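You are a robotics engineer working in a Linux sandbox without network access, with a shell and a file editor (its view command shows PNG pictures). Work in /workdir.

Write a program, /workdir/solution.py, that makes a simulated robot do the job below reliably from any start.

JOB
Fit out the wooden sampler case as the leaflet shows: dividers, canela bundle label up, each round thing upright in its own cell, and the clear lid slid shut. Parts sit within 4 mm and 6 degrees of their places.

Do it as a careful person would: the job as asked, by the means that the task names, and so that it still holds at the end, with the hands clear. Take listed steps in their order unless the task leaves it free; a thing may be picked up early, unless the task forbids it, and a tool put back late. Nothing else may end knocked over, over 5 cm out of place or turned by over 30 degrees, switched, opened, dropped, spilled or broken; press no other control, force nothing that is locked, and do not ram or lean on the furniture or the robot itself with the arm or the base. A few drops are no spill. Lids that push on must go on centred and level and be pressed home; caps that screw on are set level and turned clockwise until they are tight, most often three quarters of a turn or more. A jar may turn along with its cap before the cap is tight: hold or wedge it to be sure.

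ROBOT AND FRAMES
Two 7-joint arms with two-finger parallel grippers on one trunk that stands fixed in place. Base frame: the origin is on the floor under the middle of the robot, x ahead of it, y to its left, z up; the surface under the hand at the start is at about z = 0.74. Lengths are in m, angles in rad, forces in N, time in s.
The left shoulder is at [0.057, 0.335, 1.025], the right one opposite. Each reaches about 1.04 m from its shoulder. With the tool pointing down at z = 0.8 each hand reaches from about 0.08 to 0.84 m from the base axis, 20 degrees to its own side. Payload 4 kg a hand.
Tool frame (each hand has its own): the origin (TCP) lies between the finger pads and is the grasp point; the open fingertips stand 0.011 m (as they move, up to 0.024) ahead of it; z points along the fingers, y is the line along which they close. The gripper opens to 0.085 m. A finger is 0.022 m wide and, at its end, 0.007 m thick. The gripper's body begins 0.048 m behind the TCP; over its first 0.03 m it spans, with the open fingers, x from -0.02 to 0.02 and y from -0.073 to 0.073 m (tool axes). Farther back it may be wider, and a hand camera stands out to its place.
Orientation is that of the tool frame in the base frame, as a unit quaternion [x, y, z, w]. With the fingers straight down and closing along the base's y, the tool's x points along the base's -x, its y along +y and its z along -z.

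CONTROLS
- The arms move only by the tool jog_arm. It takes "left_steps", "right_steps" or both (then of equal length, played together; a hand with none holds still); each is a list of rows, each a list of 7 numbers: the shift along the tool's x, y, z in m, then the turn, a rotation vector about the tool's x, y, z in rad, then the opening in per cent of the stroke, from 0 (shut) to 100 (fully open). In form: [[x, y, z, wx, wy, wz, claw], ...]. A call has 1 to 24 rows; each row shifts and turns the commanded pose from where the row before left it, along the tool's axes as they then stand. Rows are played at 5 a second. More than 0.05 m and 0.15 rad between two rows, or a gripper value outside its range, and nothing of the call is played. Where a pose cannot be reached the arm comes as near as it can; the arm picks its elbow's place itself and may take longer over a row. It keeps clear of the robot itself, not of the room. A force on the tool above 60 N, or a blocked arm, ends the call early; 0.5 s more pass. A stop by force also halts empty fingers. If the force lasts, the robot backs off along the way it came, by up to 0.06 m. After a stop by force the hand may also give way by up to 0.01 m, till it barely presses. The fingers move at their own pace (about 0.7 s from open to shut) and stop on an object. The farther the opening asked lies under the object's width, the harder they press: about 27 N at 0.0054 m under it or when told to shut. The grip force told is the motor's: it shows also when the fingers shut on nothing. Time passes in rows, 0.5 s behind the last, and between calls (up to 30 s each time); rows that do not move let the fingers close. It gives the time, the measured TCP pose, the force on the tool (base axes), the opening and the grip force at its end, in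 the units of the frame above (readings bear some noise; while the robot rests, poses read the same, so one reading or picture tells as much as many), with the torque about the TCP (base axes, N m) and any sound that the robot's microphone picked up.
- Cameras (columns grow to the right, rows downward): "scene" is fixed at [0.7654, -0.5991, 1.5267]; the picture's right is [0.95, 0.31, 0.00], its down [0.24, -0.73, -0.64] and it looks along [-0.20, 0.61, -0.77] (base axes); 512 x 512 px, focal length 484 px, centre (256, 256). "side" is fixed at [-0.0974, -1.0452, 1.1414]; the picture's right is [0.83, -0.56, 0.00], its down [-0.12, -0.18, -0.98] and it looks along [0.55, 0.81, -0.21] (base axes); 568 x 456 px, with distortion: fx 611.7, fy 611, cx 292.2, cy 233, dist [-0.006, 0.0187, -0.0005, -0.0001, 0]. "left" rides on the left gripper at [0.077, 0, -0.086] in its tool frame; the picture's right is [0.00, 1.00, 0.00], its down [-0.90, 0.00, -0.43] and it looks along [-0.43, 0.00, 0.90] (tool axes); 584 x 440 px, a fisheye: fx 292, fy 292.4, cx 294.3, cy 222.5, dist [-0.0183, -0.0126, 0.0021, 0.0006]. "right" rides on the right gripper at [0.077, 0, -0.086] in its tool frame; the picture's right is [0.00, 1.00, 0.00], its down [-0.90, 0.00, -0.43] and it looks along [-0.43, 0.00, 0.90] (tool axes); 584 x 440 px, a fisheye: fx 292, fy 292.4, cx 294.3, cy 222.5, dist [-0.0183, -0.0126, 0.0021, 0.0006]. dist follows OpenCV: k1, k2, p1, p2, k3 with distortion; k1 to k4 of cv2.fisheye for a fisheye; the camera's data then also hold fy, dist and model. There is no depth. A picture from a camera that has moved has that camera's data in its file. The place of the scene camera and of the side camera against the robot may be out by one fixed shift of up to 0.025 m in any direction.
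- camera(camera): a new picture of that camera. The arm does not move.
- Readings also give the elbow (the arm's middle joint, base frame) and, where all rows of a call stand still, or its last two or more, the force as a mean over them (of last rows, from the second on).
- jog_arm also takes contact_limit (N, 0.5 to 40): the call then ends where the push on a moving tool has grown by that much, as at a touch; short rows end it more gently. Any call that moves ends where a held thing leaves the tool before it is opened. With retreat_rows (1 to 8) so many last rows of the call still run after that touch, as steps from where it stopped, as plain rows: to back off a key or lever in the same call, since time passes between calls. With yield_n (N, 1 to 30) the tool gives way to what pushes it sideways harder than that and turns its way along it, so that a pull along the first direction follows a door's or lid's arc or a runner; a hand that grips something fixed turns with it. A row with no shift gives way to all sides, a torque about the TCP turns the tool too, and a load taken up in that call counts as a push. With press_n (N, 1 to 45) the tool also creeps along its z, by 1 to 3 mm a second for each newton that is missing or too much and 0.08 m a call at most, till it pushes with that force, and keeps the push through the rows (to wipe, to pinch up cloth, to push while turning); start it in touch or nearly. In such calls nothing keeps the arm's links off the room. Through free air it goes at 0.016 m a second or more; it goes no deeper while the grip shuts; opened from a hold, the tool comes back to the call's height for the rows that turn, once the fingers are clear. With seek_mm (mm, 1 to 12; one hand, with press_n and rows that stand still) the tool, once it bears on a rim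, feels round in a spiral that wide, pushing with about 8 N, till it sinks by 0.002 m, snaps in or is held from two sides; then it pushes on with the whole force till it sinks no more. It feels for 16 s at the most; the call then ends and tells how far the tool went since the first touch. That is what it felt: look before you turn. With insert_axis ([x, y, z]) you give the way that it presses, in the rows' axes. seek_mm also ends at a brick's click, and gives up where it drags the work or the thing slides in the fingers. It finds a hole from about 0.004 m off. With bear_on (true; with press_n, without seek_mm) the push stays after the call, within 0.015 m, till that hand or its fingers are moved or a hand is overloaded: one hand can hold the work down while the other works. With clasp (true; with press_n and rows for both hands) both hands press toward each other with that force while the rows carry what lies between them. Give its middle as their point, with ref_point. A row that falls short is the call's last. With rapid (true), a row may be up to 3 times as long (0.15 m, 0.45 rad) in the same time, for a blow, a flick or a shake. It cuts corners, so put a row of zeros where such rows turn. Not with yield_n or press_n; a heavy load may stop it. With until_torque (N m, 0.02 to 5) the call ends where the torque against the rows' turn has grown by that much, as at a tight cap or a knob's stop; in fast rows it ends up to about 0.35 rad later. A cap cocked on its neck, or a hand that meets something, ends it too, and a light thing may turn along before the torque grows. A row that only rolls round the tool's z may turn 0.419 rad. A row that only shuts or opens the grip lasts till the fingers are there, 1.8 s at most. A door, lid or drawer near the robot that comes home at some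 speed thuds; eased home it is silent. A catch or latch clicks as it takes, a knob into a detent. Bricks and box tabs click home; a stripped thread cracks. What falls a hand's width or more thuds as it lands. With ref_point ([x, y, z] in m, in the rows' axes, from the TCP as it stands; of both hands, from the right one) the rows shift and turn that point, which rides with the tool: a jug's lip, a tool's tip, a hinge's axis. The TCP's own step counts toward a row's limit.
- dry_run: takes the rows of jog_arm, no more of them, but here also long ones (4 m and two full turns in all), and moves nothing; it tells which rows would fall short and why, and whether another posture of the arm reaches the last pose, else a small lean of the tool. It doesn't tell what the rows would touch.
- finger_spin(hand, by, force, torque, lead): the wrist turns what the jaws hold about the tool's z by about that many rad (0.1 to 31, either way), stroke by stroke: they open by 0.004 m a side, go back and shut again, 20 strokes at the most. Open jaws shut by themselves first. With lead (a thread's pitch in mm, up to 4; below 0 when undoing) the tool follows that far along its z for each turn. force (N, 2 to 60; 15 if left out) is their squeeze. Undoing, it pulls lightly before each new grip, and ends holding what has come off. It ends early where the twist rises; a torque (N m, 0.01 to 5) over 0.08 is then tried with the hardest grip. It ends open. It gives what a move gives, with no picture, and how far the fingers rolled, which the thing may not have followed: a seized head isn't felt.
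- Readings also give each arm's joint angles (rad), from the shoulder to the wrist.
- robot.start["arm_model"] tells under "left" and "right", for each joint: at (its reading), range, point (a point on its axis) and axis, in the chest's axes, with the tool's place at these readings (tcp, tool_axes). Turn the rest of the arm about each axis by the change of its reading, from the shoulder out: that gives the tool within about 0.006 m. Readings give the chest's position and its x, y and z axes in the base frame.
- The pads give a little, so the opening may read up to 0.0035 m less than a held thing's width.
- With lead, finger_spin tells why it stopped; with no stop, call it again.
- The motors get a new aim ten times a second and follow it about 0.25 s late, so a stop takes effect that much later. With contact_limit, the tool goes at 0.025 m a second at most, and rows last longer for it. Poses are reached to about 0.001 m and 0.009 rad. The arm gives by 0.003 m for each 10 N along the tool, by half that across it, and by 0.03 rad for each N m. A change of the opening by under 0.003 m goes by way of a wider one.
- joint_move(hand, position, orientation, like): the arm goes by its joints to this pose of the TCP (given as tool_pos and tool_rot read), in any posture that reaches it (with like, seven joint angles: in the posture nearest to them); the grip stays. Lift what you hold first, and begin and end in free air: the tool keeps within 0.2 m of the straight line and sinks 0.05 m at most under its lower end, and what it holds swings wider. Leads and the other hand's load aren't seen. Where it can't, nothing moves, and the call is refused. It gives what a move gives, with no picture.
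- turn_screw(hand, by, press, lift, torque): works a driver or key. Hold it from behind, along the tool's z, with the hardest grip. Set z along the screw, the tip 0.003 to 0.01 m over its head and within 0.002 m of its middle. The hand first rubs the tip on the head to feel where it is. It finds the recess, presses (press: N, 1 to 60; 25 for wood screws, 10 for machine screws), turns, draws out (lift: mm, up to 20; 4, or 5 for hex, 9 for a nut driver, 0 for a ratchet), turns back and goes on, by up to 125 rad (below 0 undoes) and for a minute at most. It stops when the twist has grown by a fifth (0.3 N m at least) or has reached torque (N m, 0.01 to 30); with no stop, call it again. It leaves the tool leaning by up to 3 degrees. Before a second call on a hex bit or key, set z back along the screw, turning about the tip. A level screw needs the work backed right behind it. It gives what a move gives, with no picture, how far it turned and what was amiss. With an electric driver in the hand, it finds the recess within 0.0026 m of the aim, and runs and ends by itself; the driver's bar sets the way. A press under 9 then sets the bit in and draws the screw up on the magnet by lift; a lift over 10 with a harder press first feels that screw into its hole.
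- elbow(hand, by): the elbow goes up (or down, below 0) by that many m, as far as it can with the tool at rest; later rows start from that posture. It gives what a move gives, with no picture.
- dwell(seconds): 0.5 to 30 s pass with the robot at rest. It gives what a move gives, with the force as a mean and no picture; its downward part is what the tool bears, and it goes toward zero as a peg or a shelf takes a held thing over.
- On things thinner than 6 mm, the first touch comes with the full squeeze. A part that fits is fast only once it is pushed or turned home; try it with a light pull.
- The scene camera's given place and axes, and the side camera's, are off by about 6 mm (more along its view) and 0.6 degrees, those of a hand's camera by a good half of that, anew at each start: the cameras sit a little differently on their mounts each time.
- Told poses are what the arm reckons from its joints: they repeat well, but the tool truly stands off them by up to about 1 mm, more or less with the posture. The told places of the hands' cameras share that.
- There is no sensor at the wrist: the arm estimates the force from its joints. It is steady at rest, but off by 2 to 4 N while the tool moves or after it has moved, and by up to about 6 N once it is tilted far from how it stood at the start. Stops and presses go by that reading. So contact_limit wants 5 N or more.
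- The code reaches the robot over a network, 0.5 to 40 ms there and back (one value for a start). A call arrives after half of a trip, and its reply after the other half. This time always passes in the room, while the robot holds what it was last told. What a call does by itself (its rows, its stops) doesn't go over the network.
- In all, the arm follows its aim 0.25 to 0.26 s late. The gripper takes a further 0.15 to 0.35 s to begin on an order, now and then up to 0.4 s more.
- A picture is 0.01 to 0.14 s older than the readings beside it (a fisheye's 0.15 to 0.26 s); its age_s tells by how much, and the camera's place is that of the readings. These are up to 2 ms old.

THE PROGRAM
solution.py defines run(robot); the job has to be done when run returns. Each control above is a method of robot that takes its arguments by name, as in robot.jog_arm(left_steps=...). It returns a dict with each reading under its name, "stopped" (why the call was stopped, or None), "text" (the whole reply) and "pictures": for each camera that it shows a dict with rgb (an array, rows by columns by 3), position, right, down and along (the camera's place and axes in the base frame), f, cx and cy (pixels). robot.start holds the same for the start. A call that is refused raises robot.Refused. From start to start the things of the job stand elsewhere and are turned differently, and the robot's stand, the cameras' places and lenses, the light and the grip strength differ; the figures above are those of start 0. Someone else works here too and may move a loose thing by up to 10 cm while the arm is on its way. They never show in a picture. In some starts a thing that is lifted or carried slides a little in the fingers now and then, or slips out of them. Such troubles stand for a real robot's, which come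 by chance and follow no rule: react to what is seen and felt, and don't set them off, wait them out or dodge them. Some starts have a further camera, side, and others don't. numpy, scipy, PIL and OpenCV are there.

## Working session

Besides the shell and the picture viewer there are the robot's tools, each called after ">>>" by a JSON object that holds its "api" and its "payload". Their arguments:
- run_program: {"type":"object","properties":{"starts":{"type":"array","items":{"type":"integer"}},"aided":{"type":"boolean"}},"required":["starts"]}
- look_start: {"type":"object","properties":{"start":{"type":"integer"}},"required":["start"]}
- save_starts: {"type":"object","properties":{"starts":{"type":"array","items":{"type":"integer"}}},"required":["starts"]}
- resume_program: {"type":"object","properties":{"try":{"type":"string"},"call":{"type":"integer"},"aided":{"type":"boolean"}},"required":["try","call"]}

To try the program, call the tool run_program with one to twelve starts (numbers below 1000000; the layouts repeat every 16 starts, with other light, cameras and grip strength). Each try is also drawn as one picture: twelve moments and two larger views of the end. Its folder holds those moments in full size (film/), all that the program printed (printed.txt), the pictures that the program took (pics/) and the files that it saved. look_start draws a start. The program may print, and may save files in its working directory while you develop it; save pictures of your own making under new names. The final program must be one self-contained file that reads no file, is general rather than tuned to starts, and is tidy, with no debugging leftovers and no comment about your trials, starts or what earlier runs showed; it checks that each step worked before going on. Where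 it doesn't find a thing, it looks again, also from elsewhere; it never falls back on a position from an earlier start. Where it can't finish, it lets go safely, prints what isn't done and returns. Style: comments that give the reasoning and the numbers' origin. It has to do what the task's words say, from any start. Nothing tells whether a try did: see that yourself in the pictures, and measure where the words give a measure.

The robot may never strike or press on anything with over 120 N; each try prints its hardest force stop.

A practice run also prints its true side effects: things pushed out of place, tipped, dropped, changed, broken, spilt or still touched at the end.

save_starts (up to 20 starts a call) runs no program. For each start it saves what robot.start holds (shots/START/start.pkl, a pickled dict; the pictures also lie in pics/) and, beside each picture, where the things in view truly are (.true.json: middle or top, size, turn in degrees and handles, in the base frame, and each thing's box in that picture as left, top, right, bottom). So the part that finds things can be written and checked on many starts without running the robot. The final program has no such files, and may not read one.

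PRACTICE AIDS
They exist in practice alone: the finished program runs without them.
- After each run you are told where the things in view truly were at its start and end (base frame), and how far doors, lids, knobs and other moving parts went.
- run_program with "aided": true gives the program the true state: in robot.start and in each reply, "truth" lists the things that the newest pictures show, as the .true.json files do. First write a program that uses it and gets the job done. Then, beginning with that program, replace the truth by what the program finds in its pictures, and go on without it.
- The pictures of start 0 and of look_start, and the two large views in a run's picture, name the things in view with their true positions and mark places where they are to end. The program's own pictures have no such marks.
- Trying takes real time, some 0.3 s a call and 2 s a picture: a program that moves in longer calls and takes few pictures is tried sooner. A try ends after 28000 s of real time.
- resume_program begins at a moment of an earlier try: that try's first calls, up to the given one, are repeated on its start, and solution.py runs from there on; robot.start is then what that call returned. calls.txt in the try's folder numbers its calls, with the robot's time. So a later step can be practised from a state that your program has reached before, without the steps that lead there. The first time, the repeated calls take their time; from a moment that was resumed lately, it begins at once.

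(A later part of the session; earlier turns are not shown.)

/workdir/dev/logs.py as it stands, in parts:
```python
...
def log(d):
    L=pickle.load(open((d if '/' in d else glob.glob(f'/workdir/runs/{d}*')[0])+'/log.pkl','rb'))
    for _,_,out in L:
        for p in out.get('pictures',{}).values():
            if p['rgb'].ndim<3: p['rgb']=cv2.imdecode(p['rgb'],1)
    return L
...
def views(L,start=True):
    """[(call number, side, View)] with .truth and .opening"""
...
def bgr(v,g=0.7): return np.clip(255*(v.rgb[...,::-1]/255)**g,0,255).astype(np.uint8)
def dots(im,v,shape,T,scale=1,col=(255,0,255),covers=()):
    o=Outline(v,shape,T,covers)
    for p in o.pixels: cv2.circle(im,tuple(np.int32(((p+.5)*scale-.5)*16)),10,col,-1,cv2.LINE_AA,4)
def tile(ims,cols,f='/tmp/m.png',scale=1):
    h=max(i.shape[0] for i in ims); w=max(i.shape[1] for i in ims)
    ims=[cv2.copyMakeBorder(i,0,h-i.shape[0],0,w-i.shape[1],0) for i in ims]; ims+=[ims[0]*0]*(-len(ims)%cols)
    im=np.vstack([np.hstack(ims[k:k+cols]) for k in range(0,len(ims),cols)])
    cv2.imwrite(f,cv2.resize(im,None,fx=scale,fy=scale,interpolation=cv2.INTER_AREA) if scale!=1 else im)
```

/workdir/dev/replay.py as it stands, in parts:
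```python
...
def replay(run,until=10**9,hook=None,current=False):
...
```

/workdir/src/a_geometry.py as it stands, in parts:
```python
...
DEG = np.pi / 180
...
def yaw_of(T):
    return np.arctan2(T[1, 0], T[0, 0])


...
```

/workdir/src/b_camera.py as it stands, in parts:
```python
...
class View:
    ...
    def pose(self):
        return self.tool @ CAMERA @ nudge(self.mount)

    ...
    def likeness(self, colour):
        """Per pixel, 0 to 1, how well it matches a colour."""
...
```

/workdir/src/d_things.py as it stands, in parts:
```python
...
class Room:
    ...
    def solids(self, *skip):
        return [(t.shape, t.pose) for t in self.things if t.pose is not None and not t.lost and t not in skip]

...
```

```bash
cd /workdir && cat src/e_plan.py; cat dev/notes.py dev/replay.py dev/rec.py dev/logs.py dev/calls.py dev/show.py dev/build.py
```

```text
# ---------------------------------------------------------------- choosing hand and grip

TILTS = np.array([0, 10, -10, 20, -20]) * DEG
SPARE = 16 * MM             # how much wider than a part the fingers come down over it


class Way:
    """One way to carry a part: the arm, the tool in the part's frame, the part's turn at the pick,
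    the hand's lean there, and where the part is let go in the case's frame."""

    def __init__(self, cost, arm, grip, turn, lean, spot):
        self.cost, self.arm, self.grip, self.turn, self.lean, self.spot = cost, arm, grip, turn, lean, spot

    def pick(self, part):
        return leaning(part.pose @ self.turn @ self.grip, self.lean, part.hold.width)


def leaning(T, lean, opening):
    """The tool, leant sideways about its fingertips."""
    tips = pose((0, 0, fingertip(opening)))
    return T @ tips @ pose(turn=(lean, 0, 0)) @ inv(tips)


def off_table(T, opening):
    return min(apply(T, WRIST.skin)[:, 2].min() - 10 * MM, apply(T, fingers(opening).skin)[:, 2].min()) > TABLE


def burden(arm, T, opening, *skip):
    """What it costs to come down to a pose: the arm's strain and the lack of room for the hand."""
    strain = arm.strain(lifted(T, 0.06))
    if (strain == np.inf or np.linalg.norm((T - arm.other.berth)[:2, 3]) < 0.27 or not off_table(T, opening)
            or arm.room.clearance(apply(T, WRIST.skin), *skip) < 10 * MM):
        return np.inf
    gap = arm.room.clearance(apply(T, fingers(opening).skin), *skip)
    return strain + 3 * MM / gap if gap > 0.3 * MM else np.inf


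def best_pick(arm, part, grip):
    """(cost, turn, lean) of the easiest way to take a part with this grip."""
    # A light part rights itself between the pads, so a hand at its limit may lean a little.
    for leans in ([0], [-3 * DEG, 3 * DEG], [-6 * DEG, 6 * DEG]):
        options = [(burden(arm, leaning(part.pose @ turn @ grip, lean, part.hold.width), part.hold.width + SPARE, part)
                    + 20 * abs(lean), turn, lean) for turn in part.turns()[::1 if part.period else 2] for lean in leans]
        best = min(options, key=lambda option: option[0])
        if best[0] < np.inf:
            break
    return best


def best_spot(arm, part, grip):
    """(cost, pose in the case's frame) of the easiest way to set a part in with this grip."""
    case, opening = arm.room.case.pose, part.hold.width + 2 * MM
    options = []
    # In a corner cell the outer finger needs the pot a little toward the middle of the case.
    inward = -unit(np.sign(part.place[:3, 3] - (0, 8.5 * MM, 0)) * (1, 1, 0))
    for shift, turn in itertools.product([0] if part.period else [0, 1 * MM, 2 * MM], part.turns()):
        spot = pose(shift * inward) @ part.hold.release @ part.place @ turn
        cost = burden(arm, case @ spot @ grip, opening, part) + shift / MM
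        if part is arm.room.lid:
            spot = pose((0, -LID_TRAVEL, 0)) @ spot
            cost = max(cost, burden(arm, case @ spot @ grip, opening, part))
            if arm.room.clearance(apply(case @ spot, part.shape.skin), arm.room.case, *arm.room.parts) < 5 * MM:
                cost = np.inf
        options.append((cost, spot))
    return min(options, key=lambda option: option[0])


def choose(room, part, placing=True):
    """The easiest way to take a part and, if `placing`, to bring it to its place; or None."""
    best = None
    for tilt, arm in itertools.product(TILTS, room.arms):
        if best and best.cost < 6 * abs(tilt):
            break
        for grip in part.grips(tilt):
            pick, turn, lean = best_pick(arm, part, grip)
            if pick < np.inf:
                place, spot = best_spot(arm, part, grip) if placing else (0, None)
                cost = pick + place + 6 * abs(tilt)
                if cost < (best.cost if best else np.inf):
                    best = Way(cost, arm, grip, turn, lean, spot)
    return best


# ---------------------------------------------------------------- moving the case

COMFORT = 7.5               # a way that costs more than this is worth moving the case for
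FOOTPRINT = Shape([box(-102, 102, -84, 84, 0, 56)], step=12)


def between(start, end, count=8):
    """Poses of the case on the way from start to end: first it is shifted, then turned on the spot."""
    turn = wrap(yaw_of(end) - yaw_of(start))
    shifted = [flat(*(start[:2, 3] + u * (end - start)[:2, 3]), yaw_of(start)) for u in np.linspace(0, 1, count)[1:]]
    return shifted + [flat(*end[:2, 3], yaw_of(start) + u * turn) for u in np.linspace(0, 1, 2 * count)[1:]]


def swept(path, points):
    """The least distance between the points and the case as it goes along a path."""
    return FOOTPRINT.distance(np.concatenate([apply(inv(T), points) for T in path])).min()


def in_the_way(room, path):
    """The things that the case would come closer to than 12 mm, unless they are that close already."""
    things = [t for t in room.things if t.pose is not None and t not in (room.case, room.walls, *room.inside(room.case))]
    skins = [apply(t.pose, t.shape.skin[t.shape.skin[:, 2] < RIM]) for t in things]
    return [t for t, skin in zip(things, skins)
            if swept(path, skin) < min(12 * MM, swept([room.case.pose], skin) - 3 * MM) or swept(path[-1:], skin) < 8 * MM]


def on_mat(room, points, margin):
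    return np.all(points[:, :2] > room.area[[0, 2]] + margin) and np.all(points[:, :2] < room.area[[1, 3]] - margin)


def better_site(room, part, cost):
    """A pose to which the case can be dragged and where the part goes in with more ease, or None."""
    start, poses = room.case.pose, [t.pose for t in room.things]
    picks = [(6 * abs(tilt) + best_pick(arm, part, grip)[0], arm, grip)
             for tilt in TILTS for arm in room.arms for grip in part.grips(tilt)]
    picks = [pick for pick in sorted(picks, key=lambda pick: pick[0])[:5] if pick[0] < cost]
    # Both arms work best about 0.55 m ahead, between the shoulders.
    spots = [start[:2, 3] + (x, y) for x in np.arange(-10, 6) * 0.02 for y in np.arange(-5, 6) * 0.025]
    spots.sort(key=lambda p: 0.4 * np.linalg.norm(p - start[:2, 3]) + max(0.05, np.linalg.norm(p - (0.55, 0.02))))
    best, limit = None, cost - 1.5
    for turn in sorted(np.arange(-150, 181, 30) * DEG, key=abs) if picks else ():
        # Round things in the way can be set aside; try the best site for each number of them.
        sites = {}
        for site in (flat(*spot, yaw_of(start) + turn) for spot in spots):
            if on_mat(room, apply(site, FOOTPRINT.skin), 5 * MM):
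                blocking = in_the_way(room, between(start, site))
                if set(blocking) <= set(room.pots):
                    sites.setdefault(len(blocking), (site, blocking))
                    if not blocking:
                        break
        for site, blocking in sites.values():
            for pot in blocking:
                pot.pose = None
            room.put(room.case, site)
            cost = min(pick + best_spot(arm, part, grip)[0] for pick, arm, grip in picks) + len(blocking) + abs(turn)
            for thing, T in zip(room.things, poses):
                thing.pose = T
            if cost < limit:
                best, limit = site, cost
        if best is not None and limit < picks[0][0] + 6:
            break
    return best


def best_drag(room, end):
    """(arm, tool in the case's frame) for dragging the case to a pose by its rim, or None."""
    case, options = room.case, []
    # Midway along a side wall or the back wall; 12 mm down, the tips stay above all that is inside.
    holds = [(97.5, 0, 90), (97.5, 0, -90), (-97.5, 0, 90), (-97.5, 0, -90), (0, 79.5, 0), (0, 79.5, 180)]
    for arm, (x, y, azimuth), tilt in itertools.product(room.arms, holds, TILTS[:3]):
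        grip = hand_pose((x * MM, y * MM, 44 * MM + 11 * MM * abs(np.sin(tilt))), azimuth * DEG, tilt)
        grip = grip @ pose((0, 0, -fingertip(9 * MM)))
        cost = max(burden(arm, T @ grip, 9 * MM + SPARE, case, *room.inside(case))
                   for T in [case.pose, *between(case.pose, end, 4)])
        options.append((cost + 6 * abs(tilt), arm, grip))
    cost, arm, grip = min(options, key=lambda option: option[0])
    return (arm, grip) if cost < np.inf else None


# ---------------------------------------------------------------- fallen parts
# A part that can't be taken by its usual hold is pinched wherever there is room and stood up on the
# mat. A pot is turned by a quarter at a time by tilting the hand; a long part changes hands for that.

STANDOFF = 0.2              # from here a hand goes straight to a part that the other one holds


def frame(closing, approach, tips, width):
    """The tool pose with these directions whose fingertips meet a thing of this width at a point."""
    T = np.eye(4)
    T[:3] = np.c_[np.cross(closing, approach), closing, approach, tips - fingertip(width) * approach]
    return T


def resting(part, up):
    """The part's pose on a level surface at the origin, with a direction of its own pointing up."""
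    axis = np.cross(up, UP)
    T = pose(turn=(unit(axis) if axis.any() else np.array([1, 0, 0])) * np.arccos(np.clip(up[2], -1, 1)))
    T[:3, 3] = -np.r_[apply(T, part.shape.middle)[:2], apply(T, part.shape.skin)[:, 2].min()]
    return T


def best_rest(part, grip, width):
    """(quarter turns from upright, resting pose) nearest to upright that a hand with this grip can give."""
    side = -grip[:3, 2] * (not part.period, 1, 0)
    for quarters, up in enumerate((UP, unit(side), -UP)):
        rest = resting(part, up)
        tool = lifted(rest @ grip, TABLE)
        if up.any() and tool[2, 2] < -np.cos(62 * DEG) and off_table(lifted(tool, 1 * MM), width):
            return quarters, rest
    return None


def free_spot(arm, path=()):
    """The nearest pose on the mat for what the arm holds, clear of all else and of the case's path."""
    room, part, grip = arm.room, arm.load, inv(arm.grasp)
    quarters, rest = best_rest(part, grip, arm.width) or (0, resting(part, UP))
    now = yaw_of(part.pose @ inv(rest))
    spots = sorted(itertools.product(np.arange(*room.area[:2], 0.025), np.arange(*room.area[2:], 0.025), np.arange(-5, 7) * 30 * DEG),
                   key=lambda spot: np.linalg.norm(spot[:2] - part.centre[:2]) + 0.1 * abs(spot[2]))
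    for spot in (flat(x, y, now + turn) @ rest for x, y, turn in spots):
        skin, tools = apply(spot, part.shape.skin), [spot @ grip]
        if quarters and part.period:
            # Whether it can change hands next depends on the camera's side, so both must be open.
            tools.append(tools[0] @ pose(turn=np.pi * UP))
        elif quarters == 1:
            # It will be stood up next, by a hand that leans over its top end.
            tools.append(hand_pose(apply(spot, part.shape.middle), np.arctan2(spot[1, 2], spot[0, 2]), -45 * DEG) @ pose((0, 0, -0.02)))
        if (on_mat(room, skin, 30 * MM) and all(arm.strain(lifted(T, 0.06)) < 1 for T in tools)
                and room.clearance(skin, part) > 28 * MM and swept([room.case.pose, *path], skin) > 40 * MM
                and all(burden(arm, lifted(T, 2 * MM), arm.width + SPARE, part) < 1.5 and arm.posture(T) is not None for T in tools)):
            return spot
    raise Setback(f'no free place for the {part.name}')


def pinches(part):
    """(drawback, tool in the part's frame, width) for each way to pinch a part as it lies."""
    body, up = part.body, part.pose[2, :3]
    size = np.ptp(body.skin, axis=0)
    sides = [(np.array([-np.sin(a), np.cos(a), 0]), part.hold.width) for a in np.radians(range(0, 360, 180 if part.period else 15))]
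    ends = [] if part.period > np.pi else [(UP, size[2]), (-UP, size[2])]
    shifts = [x for x in np.array([25, -25, 0, 50, -50, 75, -75]) * MM if abs(x) < size[0] / 2 - 8 * MM]
    for (closing, width), shift in itertools.product(sides + ends, shifts):
        if abs(closing @ up) > 0.8:
            continue
        down, middle = unit(closing * (closing @ up) - up), body.middle + (shift, 0, 0)
        top = body.depth(middle, -down)
        # Across a round side, the pads hold down to 7 mm above its widest line.
        least = top - 7 * MM if not part.period and not closing[2] and abs(down[2]) < 0.7 else 0
        for depth, tilt in itertools.product(np.array([23, 18, 13, 9, 6, 3.5]) * MM, np.radians([0, 15, -15, 30, -30, 45, -45, 57, -57])):
            grip = frame(closing, pose(turn=closing * tilt)[:3, :3] @ down, middle + (depth - top) * down, width)
            rest = least < depth < 2 * top and best_rest(part, grip, width)
            if rest:
                yield 6 * rest[0] + 15 * MM / (depth - least) + 2 * abs(tilt) + 2 * abs(closing @ up) + 20 * abs(abs(shift) - 25 * MM), grip, width


def can_pass(arm, grip):
    """With both cameras away from the robot, the part's top must not face away from the other hand."""
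    return grip[2, 1] * np.sign(arm.shoulder[1]) > -0.5


def best_pinch(room, part, failed):
    """(arm, tool in the part's frame, width, lean, spare) of the best pinch for which there is room, or None."""
    best, limit = None, np.inf
    for drawback, grip, width in sorted(pinches(part), key=lambda pinch: pinch[0]):
        if drawback > limit:
            break
        for lean, spare in itertools.product(np.radians([0, 12, -12]), np.array([16, 8, 4]) * MM):
            T, extra = leaning(part.pose @ grip, lean, width), drawback + 10 * abs(lean) + 12 * MM / spare
            if extra > limit or not off_table(T, width + spare) or any(
                    np.all(np.abs(twist_of(inv(T) @ other)) < np.repeat([8 * MM, 20 * DEG], 3)) for other in failed):
                continue
            way_in = np.concatenate([apply(T @ pose((0, 0, -back)), fingers(width + spare).skin) for back in (0, 0.02, 0.04)])
            if room.clearance(way_in) > 0.3 * MM:
                for arm in room.arms:
                    cost = extra + burden(arm, T, width + spare, part) + 6 * bool(part.period and not can_pass(arm, grip))
                    if cost < limit and arm.posture(T) is not None:
                        best, limit = (arm, grip, width, lean, spare), cost
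    return best


def best_meeting(giver):
    """(the part's pose, the taker's tool in its frame, width) for handing a long part over, or None."""
    room, part, taker, grip = giver.room, giver.load, giver.other, inv(giver.grasp)
    size = np.ptp(part.body.skin, axis=0)
    # The taker comes at right angles, and 50 mm farther along, since the hands are 40 mm thick.
    across, approach = np.round(unit(grip[:3, 2] * (0, 1, 1))), -np.round(grip[:3, 1]) * np.sign(giver.shoulder[1])
    held = apply(grip, (0, 0, fingertip(giver.width)))[0]
    extent, width = np.abs(approach) @ size, np.abs(across) @ size
    tips = part.body.middle + (held - np.copysign(50 * MM, held), 0, 0) + approach * (min(part.hold.depth, extent) - extent / 2)
    take = frame(across * np.sign(np.cross(across, approach) @ grip[:3, 0]), approach, tips, width)
    options = []
    for lean, x, y, yaw in itertools.product(np.radians([45, 30, 60]), (0.12, 0.2), (-0.1, 0, 0.1), np.radians([0, -30, 30])):
        rest = resting(part, -np.cos(lean) * across - np.sin(lean) * approach)
        T = flat(room.area[0] + x, y, yaw - yaw_of(rest @ grip), TABLE + 0.085) @ rest
        options.append((giver.strain(T @ grip) + taker.strain(T @ take) + abs(lean - np.pi / 4) + abs(yaw), T))
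    for cost, T in sorted(options, key=lambda option: option[0]):
        tools = [(arm, T @ tool @ pose((0, 0, -back))) for back in (0, STANDOFF) for arm, tool in ((giver, grip), (taker, take))]
        if cost < np.inf and all(room.clearance(apply(tool, WRIST.skin), part) > 20 * MM for _, tool in tools):
            postures = [arm.posture(tool) for arm, tool in tools]
            if all(joints is not None for joints in postures):
                forearms = [arm.links(joints)[:6] for (arm, _), joints in zip(tools, postures)]
                if np.linalg.norm(np.r_[forearms[0], forearms[2]][:, None] - np.r_[forearms[1], forearms[3]], axis=2).min() > 0.25:
                    return T, take, width
    return None


def best_shift(room, part):
    """The level shift, with nothing in its way, that gives the hand most room around a part."""
    skin = apply(part.pose, part.body.skin)
    # What matters is the distance to things that stand higher than the part's upper third.
    crown, now = skin * (1, 1, 0) + (skin[:, 2].max() - 2 * MM) * UP, min(room.clearance(skin + 2 * MM * UP, part), 0)
    shifts = [length * MM * np.array([np.cos(a), np.sin(a), 0]) for length in (5, 10, 16, 25) for a in np.radians(range(0, 360, 30))]
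    shifts = [s for s in shifts if all(room.clearance(skin + 2 * MM * UP + u * s, part) > now - 1 * MM for u in (0.5, 1))]
    return max(shifts, key=lambda s: room.clearance(crown + s, part), default=np.zeros(3))
NAMES={'case':'wooden sampler case','canela bundle':'canela bar bundle','copal tin':'copal resin tin','mirra tin':'mirra resin tin','rosa tin':'rosa resin tin','champa tub':'champa cone tub','pino tub':'pino cone tub','clay burner':'clay cone burner','lid':'clear sliding lid','left short divider':'short divider','right short divider':'short divider'}
NOTES=[]
_init=Job.__init__
def _keep(s,robot):
    global JOB
    JOB=s; _init(s,robot)
Job.__init__=_keep
def jot(line):
    NOTES.append(line); open('notes.txt','a').write(line+'\n')
def truth_now():
    tr=[x for x in REC.log if x[2].get('truth')]
    return tr[-1][2]['truth'] if tr else []
def note(what,thing,T,value):
    d=twist_of(inv(thing.pose)@T)*[1e3,1e3,1e3,1/DEG,1/DEG,1/DEG]
    line='%3d %-8s %-12s %.3f d[%s]'%(len(REC.log)-1,what,thing.name[:12],value,' '.join('%5.1f'%x for x in d))
    ts=[t for t in truth_now() if t['name']==NAMES.get(thing.name,thing.name)]
    if ts and what not in('bed','pushed'):
        c=apply(T,thing.shape.middle); t=min(ts,key=lambda t:np.linalg.norm(t['centre']-c))
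        e=(c-t['centre'])@T[:3,:3]*1e3; line+=' err[%5.1f %5.1f %5.1f] yaw %4.0f tilt %s/%.0f'%(*e,wrap(yaw_of(T)/DEG-t['yaw'],90),t['tilt'],np.arccos(np.clip(T[2,2],-1,1))/DEG)
    jot(line)
    if what=='located': print(' ',line[:26],line[line.find('err'):] if ts else 'tilt %.0f'%(np.arccos(np.clip(T[2,2],-1,1))/DEG))
_sb=Setback.__init__
def _sbi(s,m,lost=None): jot('%3d SETBACK %s'%(len(REC.log)-1,m)); _sb(s,m,lost)
Setback.__init__=_sbi
_advance=Job.advance
def advance(s,part):
    _advance(s,part)
    if not part.fitted: return
    tr=truth_now()
    cs=[t for t in tr if t['name']==NAMES['case']]; ts=[t for t in tr if t['name']==NAMES.get(part.name,part.name)]
    if cs and ts:
        C=s.room.case.pose.copy(); C[:2,3]=cs[0]['centre'][:2]; want=apply(part.place,part.shape.middle)
        e,t=min(((apply(inv(C),t['centre'])-want,t) for t in ts),key=lambda x:np.linalg.norm(x[0]))
        line='    == %-12s off %s tilt %s t %.0f'%(part.name[:12],np.round(e*1e3,1),t['tilt'],REC.t)
        jot(line)
        if np.abs(e).max()>.003 or t['tilt']>3: print(line)
Job.advance=advance
"""Feeds a logged try's replies to the code that ran it (or to the present source)."""
from logs import *
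class End(BaseException): pass
class Replay:
    class Refused(Exception): pass
    def __init__(s,L,until=10**9): s.L=L; s.start=L[0][2]; s.log=L[:1]; s.until=until; s.t=0
    def __getattr__(s,name):
        def call(**kw):
            i=len(s.log)
            if i>=len(s.L) or i>s.until: raise End('end of log')
            if s.L[i][0]!=name: raise End(f'diverged at {i}: {name} vs {s.L[i][0]}')
            s.log.append(s.L[i]); return s.L[i][2]
        return call
def replay(run,until=10**9,hook=None,current=False):
    import os
    d=glob.glob(f'/workdir/runs/{run}*')[0]; os.chdir('/tmp')
    if current: g=lib('/workdir/dev/notes.py'); g['_run']=g['run']
    else: g={'__name__':'sol'}; exec(compile(open(d+'/solution.py').read(),d+'/solution.py','exec'),g)
    g['REC']=r=Replay(log(d),until)
    if hook: hook(g)
    try: g['_run'](r)
    except End as e: print(e)
    except g["Setback"] as e: print("Setback",e)
    return g
import pickle, traceback
np.set_printoptions(precision=3, suppress=True, linewidth=170)
class Rec:
    def __init__(s, robot):
        s.r=robot; s.start=robot.start; s.Refused=robot.Refused; s.log=[('start',None,robot.start)]; s.t=0
    def __getattr__(s,name):
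        def call(**kw):
            out=getattr(s.r,name)(**kw); s.log.append((name,kw,out)); s.t=out.get('t',s.t); return out
        return call
_run=run
def run(robot):
    global REC
    REC=Rec(robot)
    try: _run(REC)
    except Exception: print(traceback.format_exc()[-700:])
    finally:
        for _,_,out in REC.log:
            for p in out.get('pictures',{}).values(): p['rgb']=cv2.imencode('.png',np.asarray(p['rgb']))[1]
        pickle.dump(REC.log,open('log.pkl','wb'))
        print('calls',len(REC.log),'t',REC.t)
import sys,glob,pickle
sys.path.insert(0,'/workdir/dev')
import numpy as np, cv2
from fake import lib
from scipy.spatial.transform import Rotation as Rot
np.set_printoptions(precision=3,suppress=True,linewidth=170)
G=lib(); globals().update({k:v for k,v in G.items() if not k.startswith('__')})
def log(d):
    L=pickle.load(open((d if '/' in d else glob.glob(f'/workdir/runs/{d}*')[0])+'/log.pkl','rb'))
    for _,_,out in L:
        for p in out.get('pictures',{}).values():
            if p['rgb'].ndim<3: p['rgb']=cv2.imdecode(p['rgb'],1)
    return L
class A0:
    def __init__(s): s.mount=np.zeros(6)
ARMS={'right':A0(),'left':A0()}
def views(L,start=True):
    """[(call number, side, View)] with .truth and .opening"""
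    out=[]; st=None
    for a in ARMS.values(): a.mount=np.zeros(6)
    for i,(n,kw,r) in enumerate(L):
        if 'left_tool_pos' in r: st=r
        for h,p in r.get('pictures',{}).items():
            if h in('left','right') and (start or i):
                v=View(p,pose(st[h+'_tool_pos'],Rot.from_quat(st[h+'_tool_rot']).as_rotvec()),ARMS[h].mount,fingers(st[h+'_opening']+MM)); v.opening=st[h+'_opening']; v.truth=r.get('truth'); v.side=h; v.n=i
                out.append(v)
    return out
def truths(L):
    T={}
    for n,kw,r in L:
        k=0
        for t in r.get('truth') or []:
            T.setdefault(t['name'],[]).append(t)
    return T
def bgr(v,g=0.7): return np.clip(255*(v.rgb[...,::-1]/255)**g,0,255).astype(np.uint8)
def dots(im,v,shape,T,scale=1,col=(255,0,255),covers=()):
    o=Outline(v,shape,T,covers)
    for p in o.pixels: cv2.circle(im,tuple(np.int32(((p+.5)*scale-.5)*16)),10,col,-1,cv2.LINE_AA,4)
def tile(ims,cols,f='/tmp/m.png',scale=1):
    h=max(i.shape[0] for i in ims); w=max(i.shape[1] for i in ims)
    ims=[cv2.copyMakeBorder(i,0,h-i.shape[0],0,w-i.shape[1],0) for i in ims]; ims+=[ims[0]*0]*(-len(ims)%cols)
    im=np.vstack([np.hstack(ims[k:k+cols]) for k in range(0,len(ims),cols)])
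    cv2.imwrite(f,cv2.resize(im,None,fx=scale,fy=scale,interpolation=cv2.INTER_AREA) if scale!=1 else im)
"""calls.py RUN from to : readings of the moving arm"""
from logs import *
L=log(sys.argv[1]); a,b=map(int,sys.argv[2:4]); h='left'; name=sys.argv[4] if len(sys.argv)>4 else None
for i in range(a,min(b+1,len(L))):
    n,kw,r=L[i]
    if n=='jog_arm': h='left' if 'left_steps' in kw else 'right'
    if n=='camera':
        print(i,'camera',kw['camera'],[(t['centre'],t['yaw'],t['tilt']) for t in r.get('truth') or [] if name and name in t['name']]); continue
    T=pose(r[h+'_tool_pos'],Rot.from_quat(r[h+'_tool_rot']).as_rotvec()); rows=np.array(kw.get(h+'_steps',[[0]*7]))
    print(i,n[:3],h[0],len(rows),'t%.1f'%r['t'],np.round((T[:3,3]-(0,0,TABLE))*1e3,1),'az%.2f'%(azimuth_of(T)/DEG),np.round(T[:2,2]/DEG,2),'F',np.round(r[h+'_ft_force'],1),'w%.1f'%(r[h+'_opening']*1e3),'cmd',np.round(rows[:,:3].sum(0)*1e3,1),r['stopped'] or '', r['text'][r['text'].find('sound'):][:60] if 'sound' in r['text'] else '')
"""show.py RUN call call ... : the hand pictures of these calls"""
from logs import *
L=log(sys.argv[1]); V={v.n:v for v in views(L,False)}; ims=[]
for n in map(int,sys.argv[2:]):
    v=V[min(V,key=lambda k:abs(k-n))]; im=bgr(v); cv2.putText(im,str(v.n),(4,20),0,.7,(0,255,255),2); ims.append(im)
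tile(ims,min(3,len(ims)) if len(ims)!=4 else 2)
"""build.py [main.py]: concatenates src/*.py (+ a dev main and the recorder) into solution.py"""
import sys,glob
final=len(sys.argv)<2
s=''.join(open(f).read() for f in sorted(glob.glob('/workdir/src/*.py')))
if not final:
    for f in sys.argv[1:]: s+='\n\n'+open(f).read()
    s+='\n\n'+open('/workdir/dev/rec.py').read()
open('/workdir/solution.py','w').write(s)
```

```bash
cd /workdir && ls runs; for d in runs/019* runs/020*; do echo $d; head -70 $d/notes.txt; done
```

```text
002_start3
003_start3
004_start13
005_start14
006_start17
006_start22
006_start24
007_start32
007_start33
007_start34
007_start35
007_start36
007_start37
007_start38
007_start39
008_start40
008_start41
008_start42
008_start43
008_start44
008_start45
008_start46
008_start47
009_start55
010_start55
011_start55
012_start55
013_start55
014_start51
014_start55
015_start51
015_start55
016_start51
016_start54
016_start55
016_start60
017_start33
017_start36
017_start39
018_start64
018_start71
018_start76
019_start64
019_start76
runs/019_start64
 25 watch    case         0.947 d[ -0.1   0.4   0.0   0.0   0.0  -0.2] err[ -0.2   0.7   0.0] yaw   -0 tilt 0/0
 28 watch    case         0.992 d[ -0.2  -0.2   0.0   0.0   0.0   0.3] err[ -0.3   0.5   0.0] yaw   -0 tilt 0/0
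 31 watch    canela bundl 0.866 d[  1.5   0.3   0.0   0.0   0.0  -0.5] err[  0.7   0.5   0.0] yaw   -0 tilt 0/0
 35 bias     canela bundl 0.900 d[ -0.4   0.0   1.7   0.0   0.0   0.0] err[  0.4  -0.3   0.7] yaw   -0 tilt 2/3
 38 watch    case         0.991 d[ -0.1  -0.2   0.0   0.0   0.0  -0.3] err[ -0.4   0.6   0.0] yaw   -0 tilt 0/0
 38 load0.84 canela bundl 0.837 d[ -0.0  -0.0   0.1   0.0  -0.0  -0.0] err[  0.7   0.6  -0.4] yaw   -0 tilt 1/0
 42 watch    case         0.931 d[  0.1   0.2   0.0   0.0   0.0   0.0] err[ -0.3   0.7   0.0] yaw   -0 tilt 0/0
 42 load0.86 canela bundl 0.851 d[  0.0   0.0   0.0   0.0  -0.0  -0.0] err[  0.7  -0.3  -0.8] yaw   -0 tilt 1/0
 47 watch    case         0.679 d[  0.4   0.8   0.0   0.0   0.0  -0.0] err[  0.6   0.2   0.0] yaw   -0 tilt 0/0
 52 watch    case         0.937 d[  0.0  -0.1   0.0   0.0   0.0  -0.0] err[  0.6   0.1   0.0] yaw   -0 tilt 0/0
 52 watch    canela bundl 0.982 d[ -0.3  -0.2   0.0   0.0   0.0   0.1] err[ -0.1  -0.8   0.0] yaw   -0 tilt 0/0
    == canela bundl off [0.5 0.7 0. ] tilt 0 t 94
 55 watch    divider hold 0.812 d[  0.2  -0.8   0.0   0.0   0.0   0.1] err[  0.2  -0.7   0.5] yaw   -0 tilt 0/0
 55 watch    plain long d 0.953 d[  0.2   0.5   0.0   0.0   0.0  -0.3] err[ -0.0  -0.6   0.0] yaw   -0 tilt 0/0
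 59 bias     plain long d 0.913 d[ -0.0  -0.0  -0.0   0.0   0.0   0.0] err[  0.1   0.1  -0.0] yaw    0 tilt 1/0
 62 watch    case         0.997 d[ -0.5   0.3   0.0   0.0   0.0   0.4] err[  0.2   0.4   0.0] yaw   -0 tilt 0/0
 62 load0.74 plain long d 0.797 d[ -0.6  -0.0  -0.4   0.0  -0.0   0.0] err[ -1.1   0.5  -0.9] yaw    0 tilt 0/0
 67 watch    case         1.000 d[ -0.1  -0.3   0.0   0.0   0.0  -0.1] err[  0.1   0.1   0.0] yaw   -0 tilt 0/0
 67 load0.80 plain long d 0.821 d[  1.0   0.0  -9.5   0.0   0.0  -0.0] err[  1.2  -0.3  -9.7] yaw   -0 tilt 0/0
 74 bed      case         3.607 d[  0.0   0.0   0.0   0.0   0.0   0.0]
 76 bed      case         3.307 d[  0.0   0.0   0.0   0.0   0.0   0.0]
 78 bed      case         3.107 d[  0.0   0.0   0.0   0.0   0.0   0.0]
 78 SETBACK the plain long divider does not go down
 79 SETBACK no hand can get at the plain long divider
 79 SETBACK no hand can get at the plain long divider
 79 SETBACK no hand can get at the plain long divider
 79 SETBACK no hand can get at the plain long divider
 79 SETBACK no hand can get at the plain long divider
 79 SETBACK no hand can get at the plain long divider
 79 SETBACK no hand can get at the plain long divider
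 79 SETBACK no hand can get at the plain long divider
 79 SETBACK no hand can get at the plain long divider
 79 SETBACK no hand can get at the plain long divider
 79 SETBACK no hand can get at the plain long divider
 79 SETBACK no hand can get at the plain long divider
 79 SETBACK no hand can get at the plain long divider
 79 SETBACK no hand can get at the plain long divider
 79 SETBACK no hand can get at the plain long divider
runs/019_start76
 25 watch    case         0.997 d[  0.2  -0.6   0.0   0.0   0.0  -0.1] err[  0.2  -0.8   0.0] yaw   -0 tilt 0/0
 28 watch    case         0.999 d[ -0.4   0.6   0.0   0.0   0.0  -0.3] err[ -0.2  -0.2   0.0] yaw   -1 tilt 0/0
 31 watch    canela bundl 0.953 d[  0.7  -0.7   0.0   0.0   0.0  -0.2] err[  0.9   0.3   0.0] yaw   -0 tilt 0/0
 36 bias     canela bundl 0.905 d[  0.1   0.0  -1.0   0.0   0.0   0.0] err[  1.0   0.3  -1.0] yaw   -0 tilt 0/0
 39 watch    case         0.978 d[ -0.1   0.3   0.0   0.0   0.0   0.4] err[ -0.3   0.2   0.0] yaw   -0 tilt 0/0
 39 load0.88 canela bundl 0.882 d[ -0.1   0.0   0.1   0.0   0.0   0.0] err[  0.5   0.8   0.1] yaw    0 tilt 0/0
 45 watch    case         0.995 d[  0.4  -0.2   0.0   0.0   0.0   0.1] err[  0.1  -0.0   0.0] yaw   -0 tilt 0/0
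 45 load0.88 canela bundl 0.884 d[  0.1  -0.0   0.3   0.0   0.0  -0.0] err[  0.4   0.4  -0.0] yaw   -0 tilt 0/0
 52 watch    case         0.943 d[ -0.1  -0.0   0.0   0.0   0.0   0.0] err[ -0.0  -0.0   0.0] yaw   -0 tilt 0/0
 57 watch    case         0.964 d[  0.1   0.1   0.0   0.0   0.0  -0.0] err[  0.0   0.1   0.0] yaw   -0 tilt 0/0
 57 watch    canela bundl 0.603 d[  0.6  -1.1   0.0   0.0   0.0  -0.1] err[ -0.1  -0.1   0.0] yaw   -0 tilt 0/0
    == canela bundl off [ 0.8 -1.   0. ] tilt 0 t 99
 60 watch    divider hold 0.459 d[ -2.3  -1.1   0.0   0.0   0.0   2.2] err[ -2.4  -0.3   0.5] yaw    2 tilt 0/0
 60 SETBACK the divider holder is not where it was
 65 watch    divider hold 0.379 d[ -5.1  -1.6   0.0   0.0   0.0   0.1] err[ -4.7 -16.5   0.5] yaw   -1 tilt 0/0
 65 SETBACK the divider holder is not where it was
 70 watch    divider hold 0.277 d[ -1.5   3.0   0.0   0.0   0.0   0.3] err[ -0.6  19.2   0.5] yaw   -0 tilt 0/0
 70 SETBACK the divider holder is not where it was
 75 watch    divider hold 0.591 d[ -5.1  -0.4   0.0   0.0   0.0   0.3] err[ -4.5  -0.0   0.5] yaw   -0 tilt 0/0
 75 SETBACK the divider holder is not where it was
 80 watch    divider hold 0.411 d[ -5.0  -1.7   0.0   0.0   0.0   0.4] err[ -4.7 -16.5   0.5] yaw   -0 tilt 0/0
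 82 watch    divider hold 0.507 d[ -4.1   0.3   0.0   0.0   0.0   0.1] err[ -4.5   0.4   0.5] yaw   -0 tilt 0/0
 82 SETBACK the divider holder is not where it was
 87 watch    divider hold 0.384 d[ -5.4  -1.5   0.0   0.0   0.0   0.1] err[ -4.9 -16.3   0.5] yaw   -1 tilt 0/0
 87 SETBACK the divider holder is not where it was
 92 watch    divider hold 0.280 d[ -0.9   0.8   0.0   0.0   0.0   0.3] err[ -0.3  16.7   0.5] yaw   -0 tilt 0/0
 92 SETBACK the divider holder is not where it was
 97 watch    divider hold 0.503 d[ -2.6  -1.0   0.0   0.0   0.0   2.5] err[ -2.6  -0.2   0.5] yaw    2 tilt 0/0
 97 SETBACK the divider holder is not where it was
102 watch    divider hold 0.357 d[ -4.1  -1.6   0.0   0.0   0.0   2.0] err[ -4.0 -16.5   0.5] yaw    1 tilt 0/0
104 watch    divider hold 0.500 d[ -3.8   0.1   0.0   0.0   0.0   0.0] err[ -4.3   0.2   0.5] yaw   -0 tilt 0/0
104 SETBACK the divider holder is not where it was
109 watch    divider hold 0.399 d[ -5.3  -1.7   0.0   0.0   0.0   0.1] err[ -4.9 -16.4   0.5] yaw   -0 tilt 0/0
109 SETBACK the divider holder is not where it was
114 watch    divider hold 0.288 d[ -1.3   0.6   0.0   0.0   0.0   0.3] err[ -0.6  17.3   0.5] yaw   -0 tilt 0/0
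114 SETBACK the divider holder is not where it was
119 watch    divider hold 0.464 d[ -2.6   0.1   0.0   0.0   0.0   2.7] err[ -2.5   0.4   0.5] yaw    2 tilt 0/0
119 SETBACK the divider holder is not where it was
124 watch    divider hold 0.394 d[ -4.9  -1.4   0.0   0.0   0.0   0.7] err[ -4.6 -16.4   0.5] yaw   -0 tilt 0/0
124 SETBACK the divider holder is not where it was
129 watch    divider hold 0.137 d[ -3.6   4.1   0.0   0.0   0.0   3.3] err[ -1.8  20.5   0.5] yaw    3 tilt 0/0
129 SETBACK the divider holder is not where it was
134 watch    divider hold 0.543 d[ -1.8  -0.9   0.0   0.0   0.0   2.1] err[ -2.4  -0.5   0.5] yaw    2 tilt 0/0
134 SETBACK the divider holder is not where it was
139 watch    divider hold 0.515 d[ -5.0   2.4   0.0   0.0   0.0   0.3] err[ -4.6 -12.3   0.5] yaw   -0 tilt 0/0
139 SETBACK the divider holder is not where it was
runs/020*head: cannot open 'runs/020*/notes.txt' for reading: No such file or directory
```

```bash
cd /workdir/dev && python3 calls.py 019_start64 62 80 plain; python3 show.py 019_start76 60 65 75 82
```

```text
62 camera left [([0.605, 0.041, 0.827], 8.0, 0)]
63 jog l 4 t116.0 [604.1  41.4 110.3] az9.18 [0.11 0.12] F [-1.5  2.4 -1. ] w4.1 cmd [0. 0. 0.]  
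64 jog l 11 t118.8 [604.3  41.8  78.5] az9.18 [0.11 0.12] F [-2.5  2.   1. ] w4.1 cmd [-0.   0.  31.7]  
65 jog l 10 t121.3 [603.9  41.3  78.1] az23.65 [ 0.14 -0.09] F [-1.9  1.1  2.2] w4.1 cmd [0. 0. 0.]  
66 jog l 6 t123.0 [603.9  41.7  66.4] az23.65 [ 0.14 -0.09] F [-0.1 -0.3  0. ] w4.1 cmd [-0.   0.  11.5]  
67 camera left [([0.604, 0.042, 0.783], 24.0, 0)]
68 jog l 3 t124.4 [604.2  41.2  66.9] az23.65 [ 0.14 -0.09] F [-1.1 -0.6  0.5] w4.1 cmd [-0.3  0.6 -0. ]  
69 jog l 1 t125.8 [604.2  41.1  66.9] az23.65 [ 0.14 -0.09] F [-0.8 -0.2  0.5] w5.7 cmd [0. 0. 0.]  
70 jog l 22 t130.8 [603.6  40.8  67.3] az23.65 [ 0.14 -0.09] F [-1.3 -0.3  1.2] w5.7 cmd [-0.  0.  0.]  
71 jog l 4 t132.1 [604.2  40.9  81.7] az23.65 [ 0.14 -0.09] F [-2.2  1.3 -2.6] w5.7 cmd [  0.   -0.  -15.1]  
72 jog l 3 t133.2 [604.9  38.   81.6] az23.65 [ 0.14 -0.09] F [-0.4  1.7 -1.4] w0.0 cmd [-0.   3.  -0.1]  
73 jog l 3 t134.4 [604.9  37.8  83. ] az23.65 [ 0.14 -0.09] F [-0.7  0.6 -2.1] w0.0 cmd [ 0.   0.  -0.8]  
74 jog l 14 t137.5 [605.2  37.9  58. ] az23.65 [0.11 0.02] F [-2.  -0.2  0.6] w0.0 cmd [ 0.   0.  31.6] stopped in row 13 (left hand): the force on the tool changed by as much as was asked; the commanded pose now lies on the row's line, as far along as the tool got 
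75 jog l 22 t142.5 [605.5  38.2  57.9] az23.65 [ 0.14 -0.09] F [-2.  -0.1 -0.2] w0.0 cmd [ 0.  0. -0.]  
76 jog l 6 t144.2 [606.5  36.4  57.7] az23.65 [ 0.27 -0.18] F [-3.7  0.2  6.8] w0.0 cmd [-0.  -0.   6.5]  
77 jog l 22 t149.1 [606.5  37.   57.9] az23.65 [ 0.36 -0.04] F [-2.1 -0.4  8.5] w0.0 cmd [-0. -0.  0.]  
78 jog l 6 t150.9 [607.8  34.3  57.5] az23.65 [ 0.54 -0.35] F [-2.8 -0.5 15.3] w0.0 cmd [-0.  -0.   6.5]  
79 jog l 8 t153.0 [605.5  38.1  89.5] az23.65 [ 0.14 -0.09] F [-2.3  0.1 -1.4] w0.0 cmd [  0.1   0.  -44.3]  
80 jog r 3 t184.1 [ 359.6 -560.1  309.3] az0.00 [0.   0.34] F [-0.2  0.2  1. ] w85.3 cmd [0. 0. 0.]  
```

View /tmp/m.png

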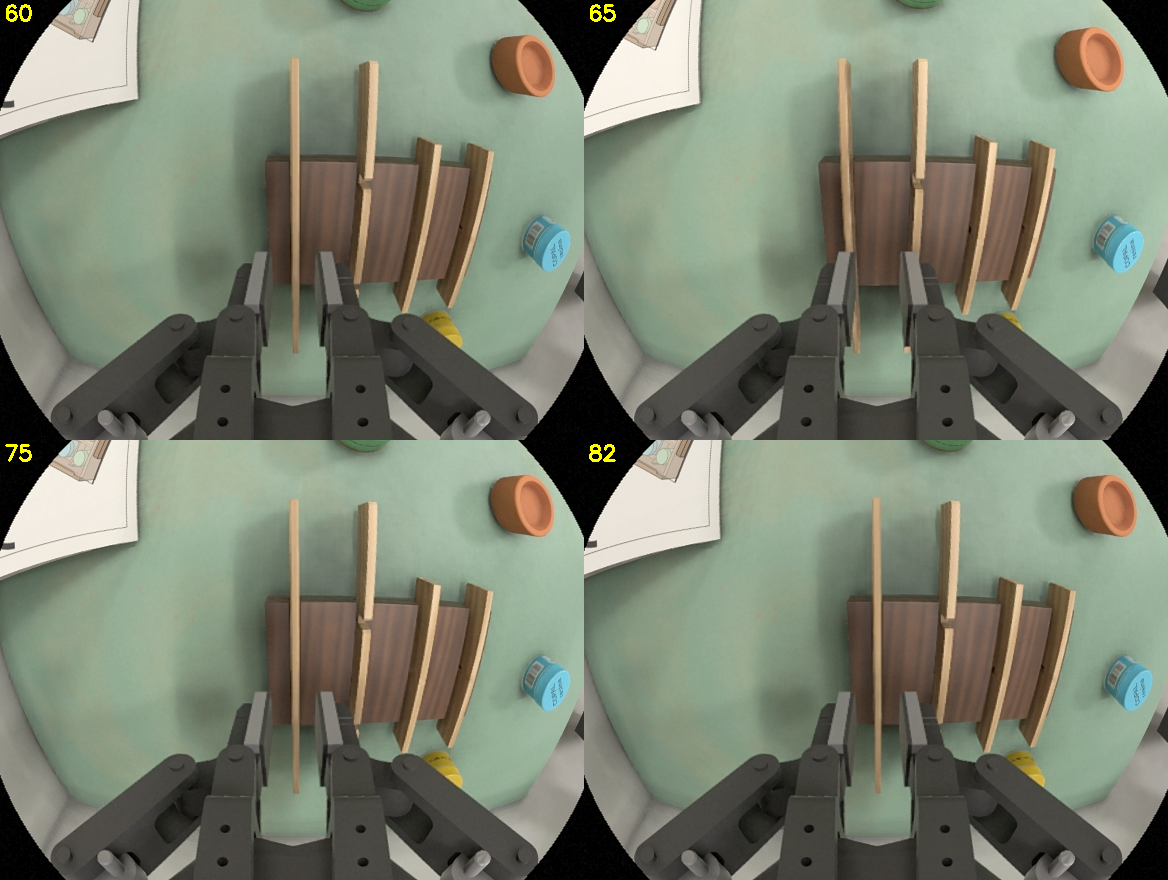

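```bash
cd /workdir/dev && cat > t_holder.py <<'EOF'
from replay import *
g=replay('019_start76',until=60,current=True)
J=g['JOB']; room=J.room
L=log('019_start76'); V={v.n:v for v in views(L,False)}
v=V[60]; v.mount=[a for a in room.arms if a.side==v.side][0].mount
t=[t for t in v.truth if 'holder' in t['name']][0]; print(t)
h=room.holder; print(h.pose[:3,3],yaw_of(h.pose)/DEG)
im=cv2.resize(bgr(v),None,fx=2,fy=2); dots(im,v,h.look,h.pose,2,covers=[v.hand,*room.solids(h,room.walls,room.lid)])
lk=cv2.resize(cv2.cvtColor(np.uint8(255*v.likeness(h.colour)),cv2.COLOR_GRAY2BGR),None,fx=2,fy=2)
tile([im[200:800,400:1100],lk[200:800,400:1100]],2)
print(np.median(v.tint[170:240,305:350].reshape(-1,3),0), np.percentile(v.tint[170:240,305:350].reshape(-1,3),[5,95],0))
EOF
python3 t_holder.py
```

```text
case [[1.0, 0.72], [1.0, 0.76]]
misfit 0.034
Setback: the divider holder is not where it was. 61
end of log
{'name': 'divider holder', 'centre': [0.589, 0.302, 0.748], 'size': [0.08, 0.14, 0.017], 'yaw': -89.0, 'tilt': 0, 'foot_top_z': [0.74, 0.757]}
[0.59  0.302 0.74 ] -89.46981042031813
[ 0.466  0.003 -0.839] [[ 0.422 -0.046 -1.129]
 [ 0.509  0.048 -0.675]]
```

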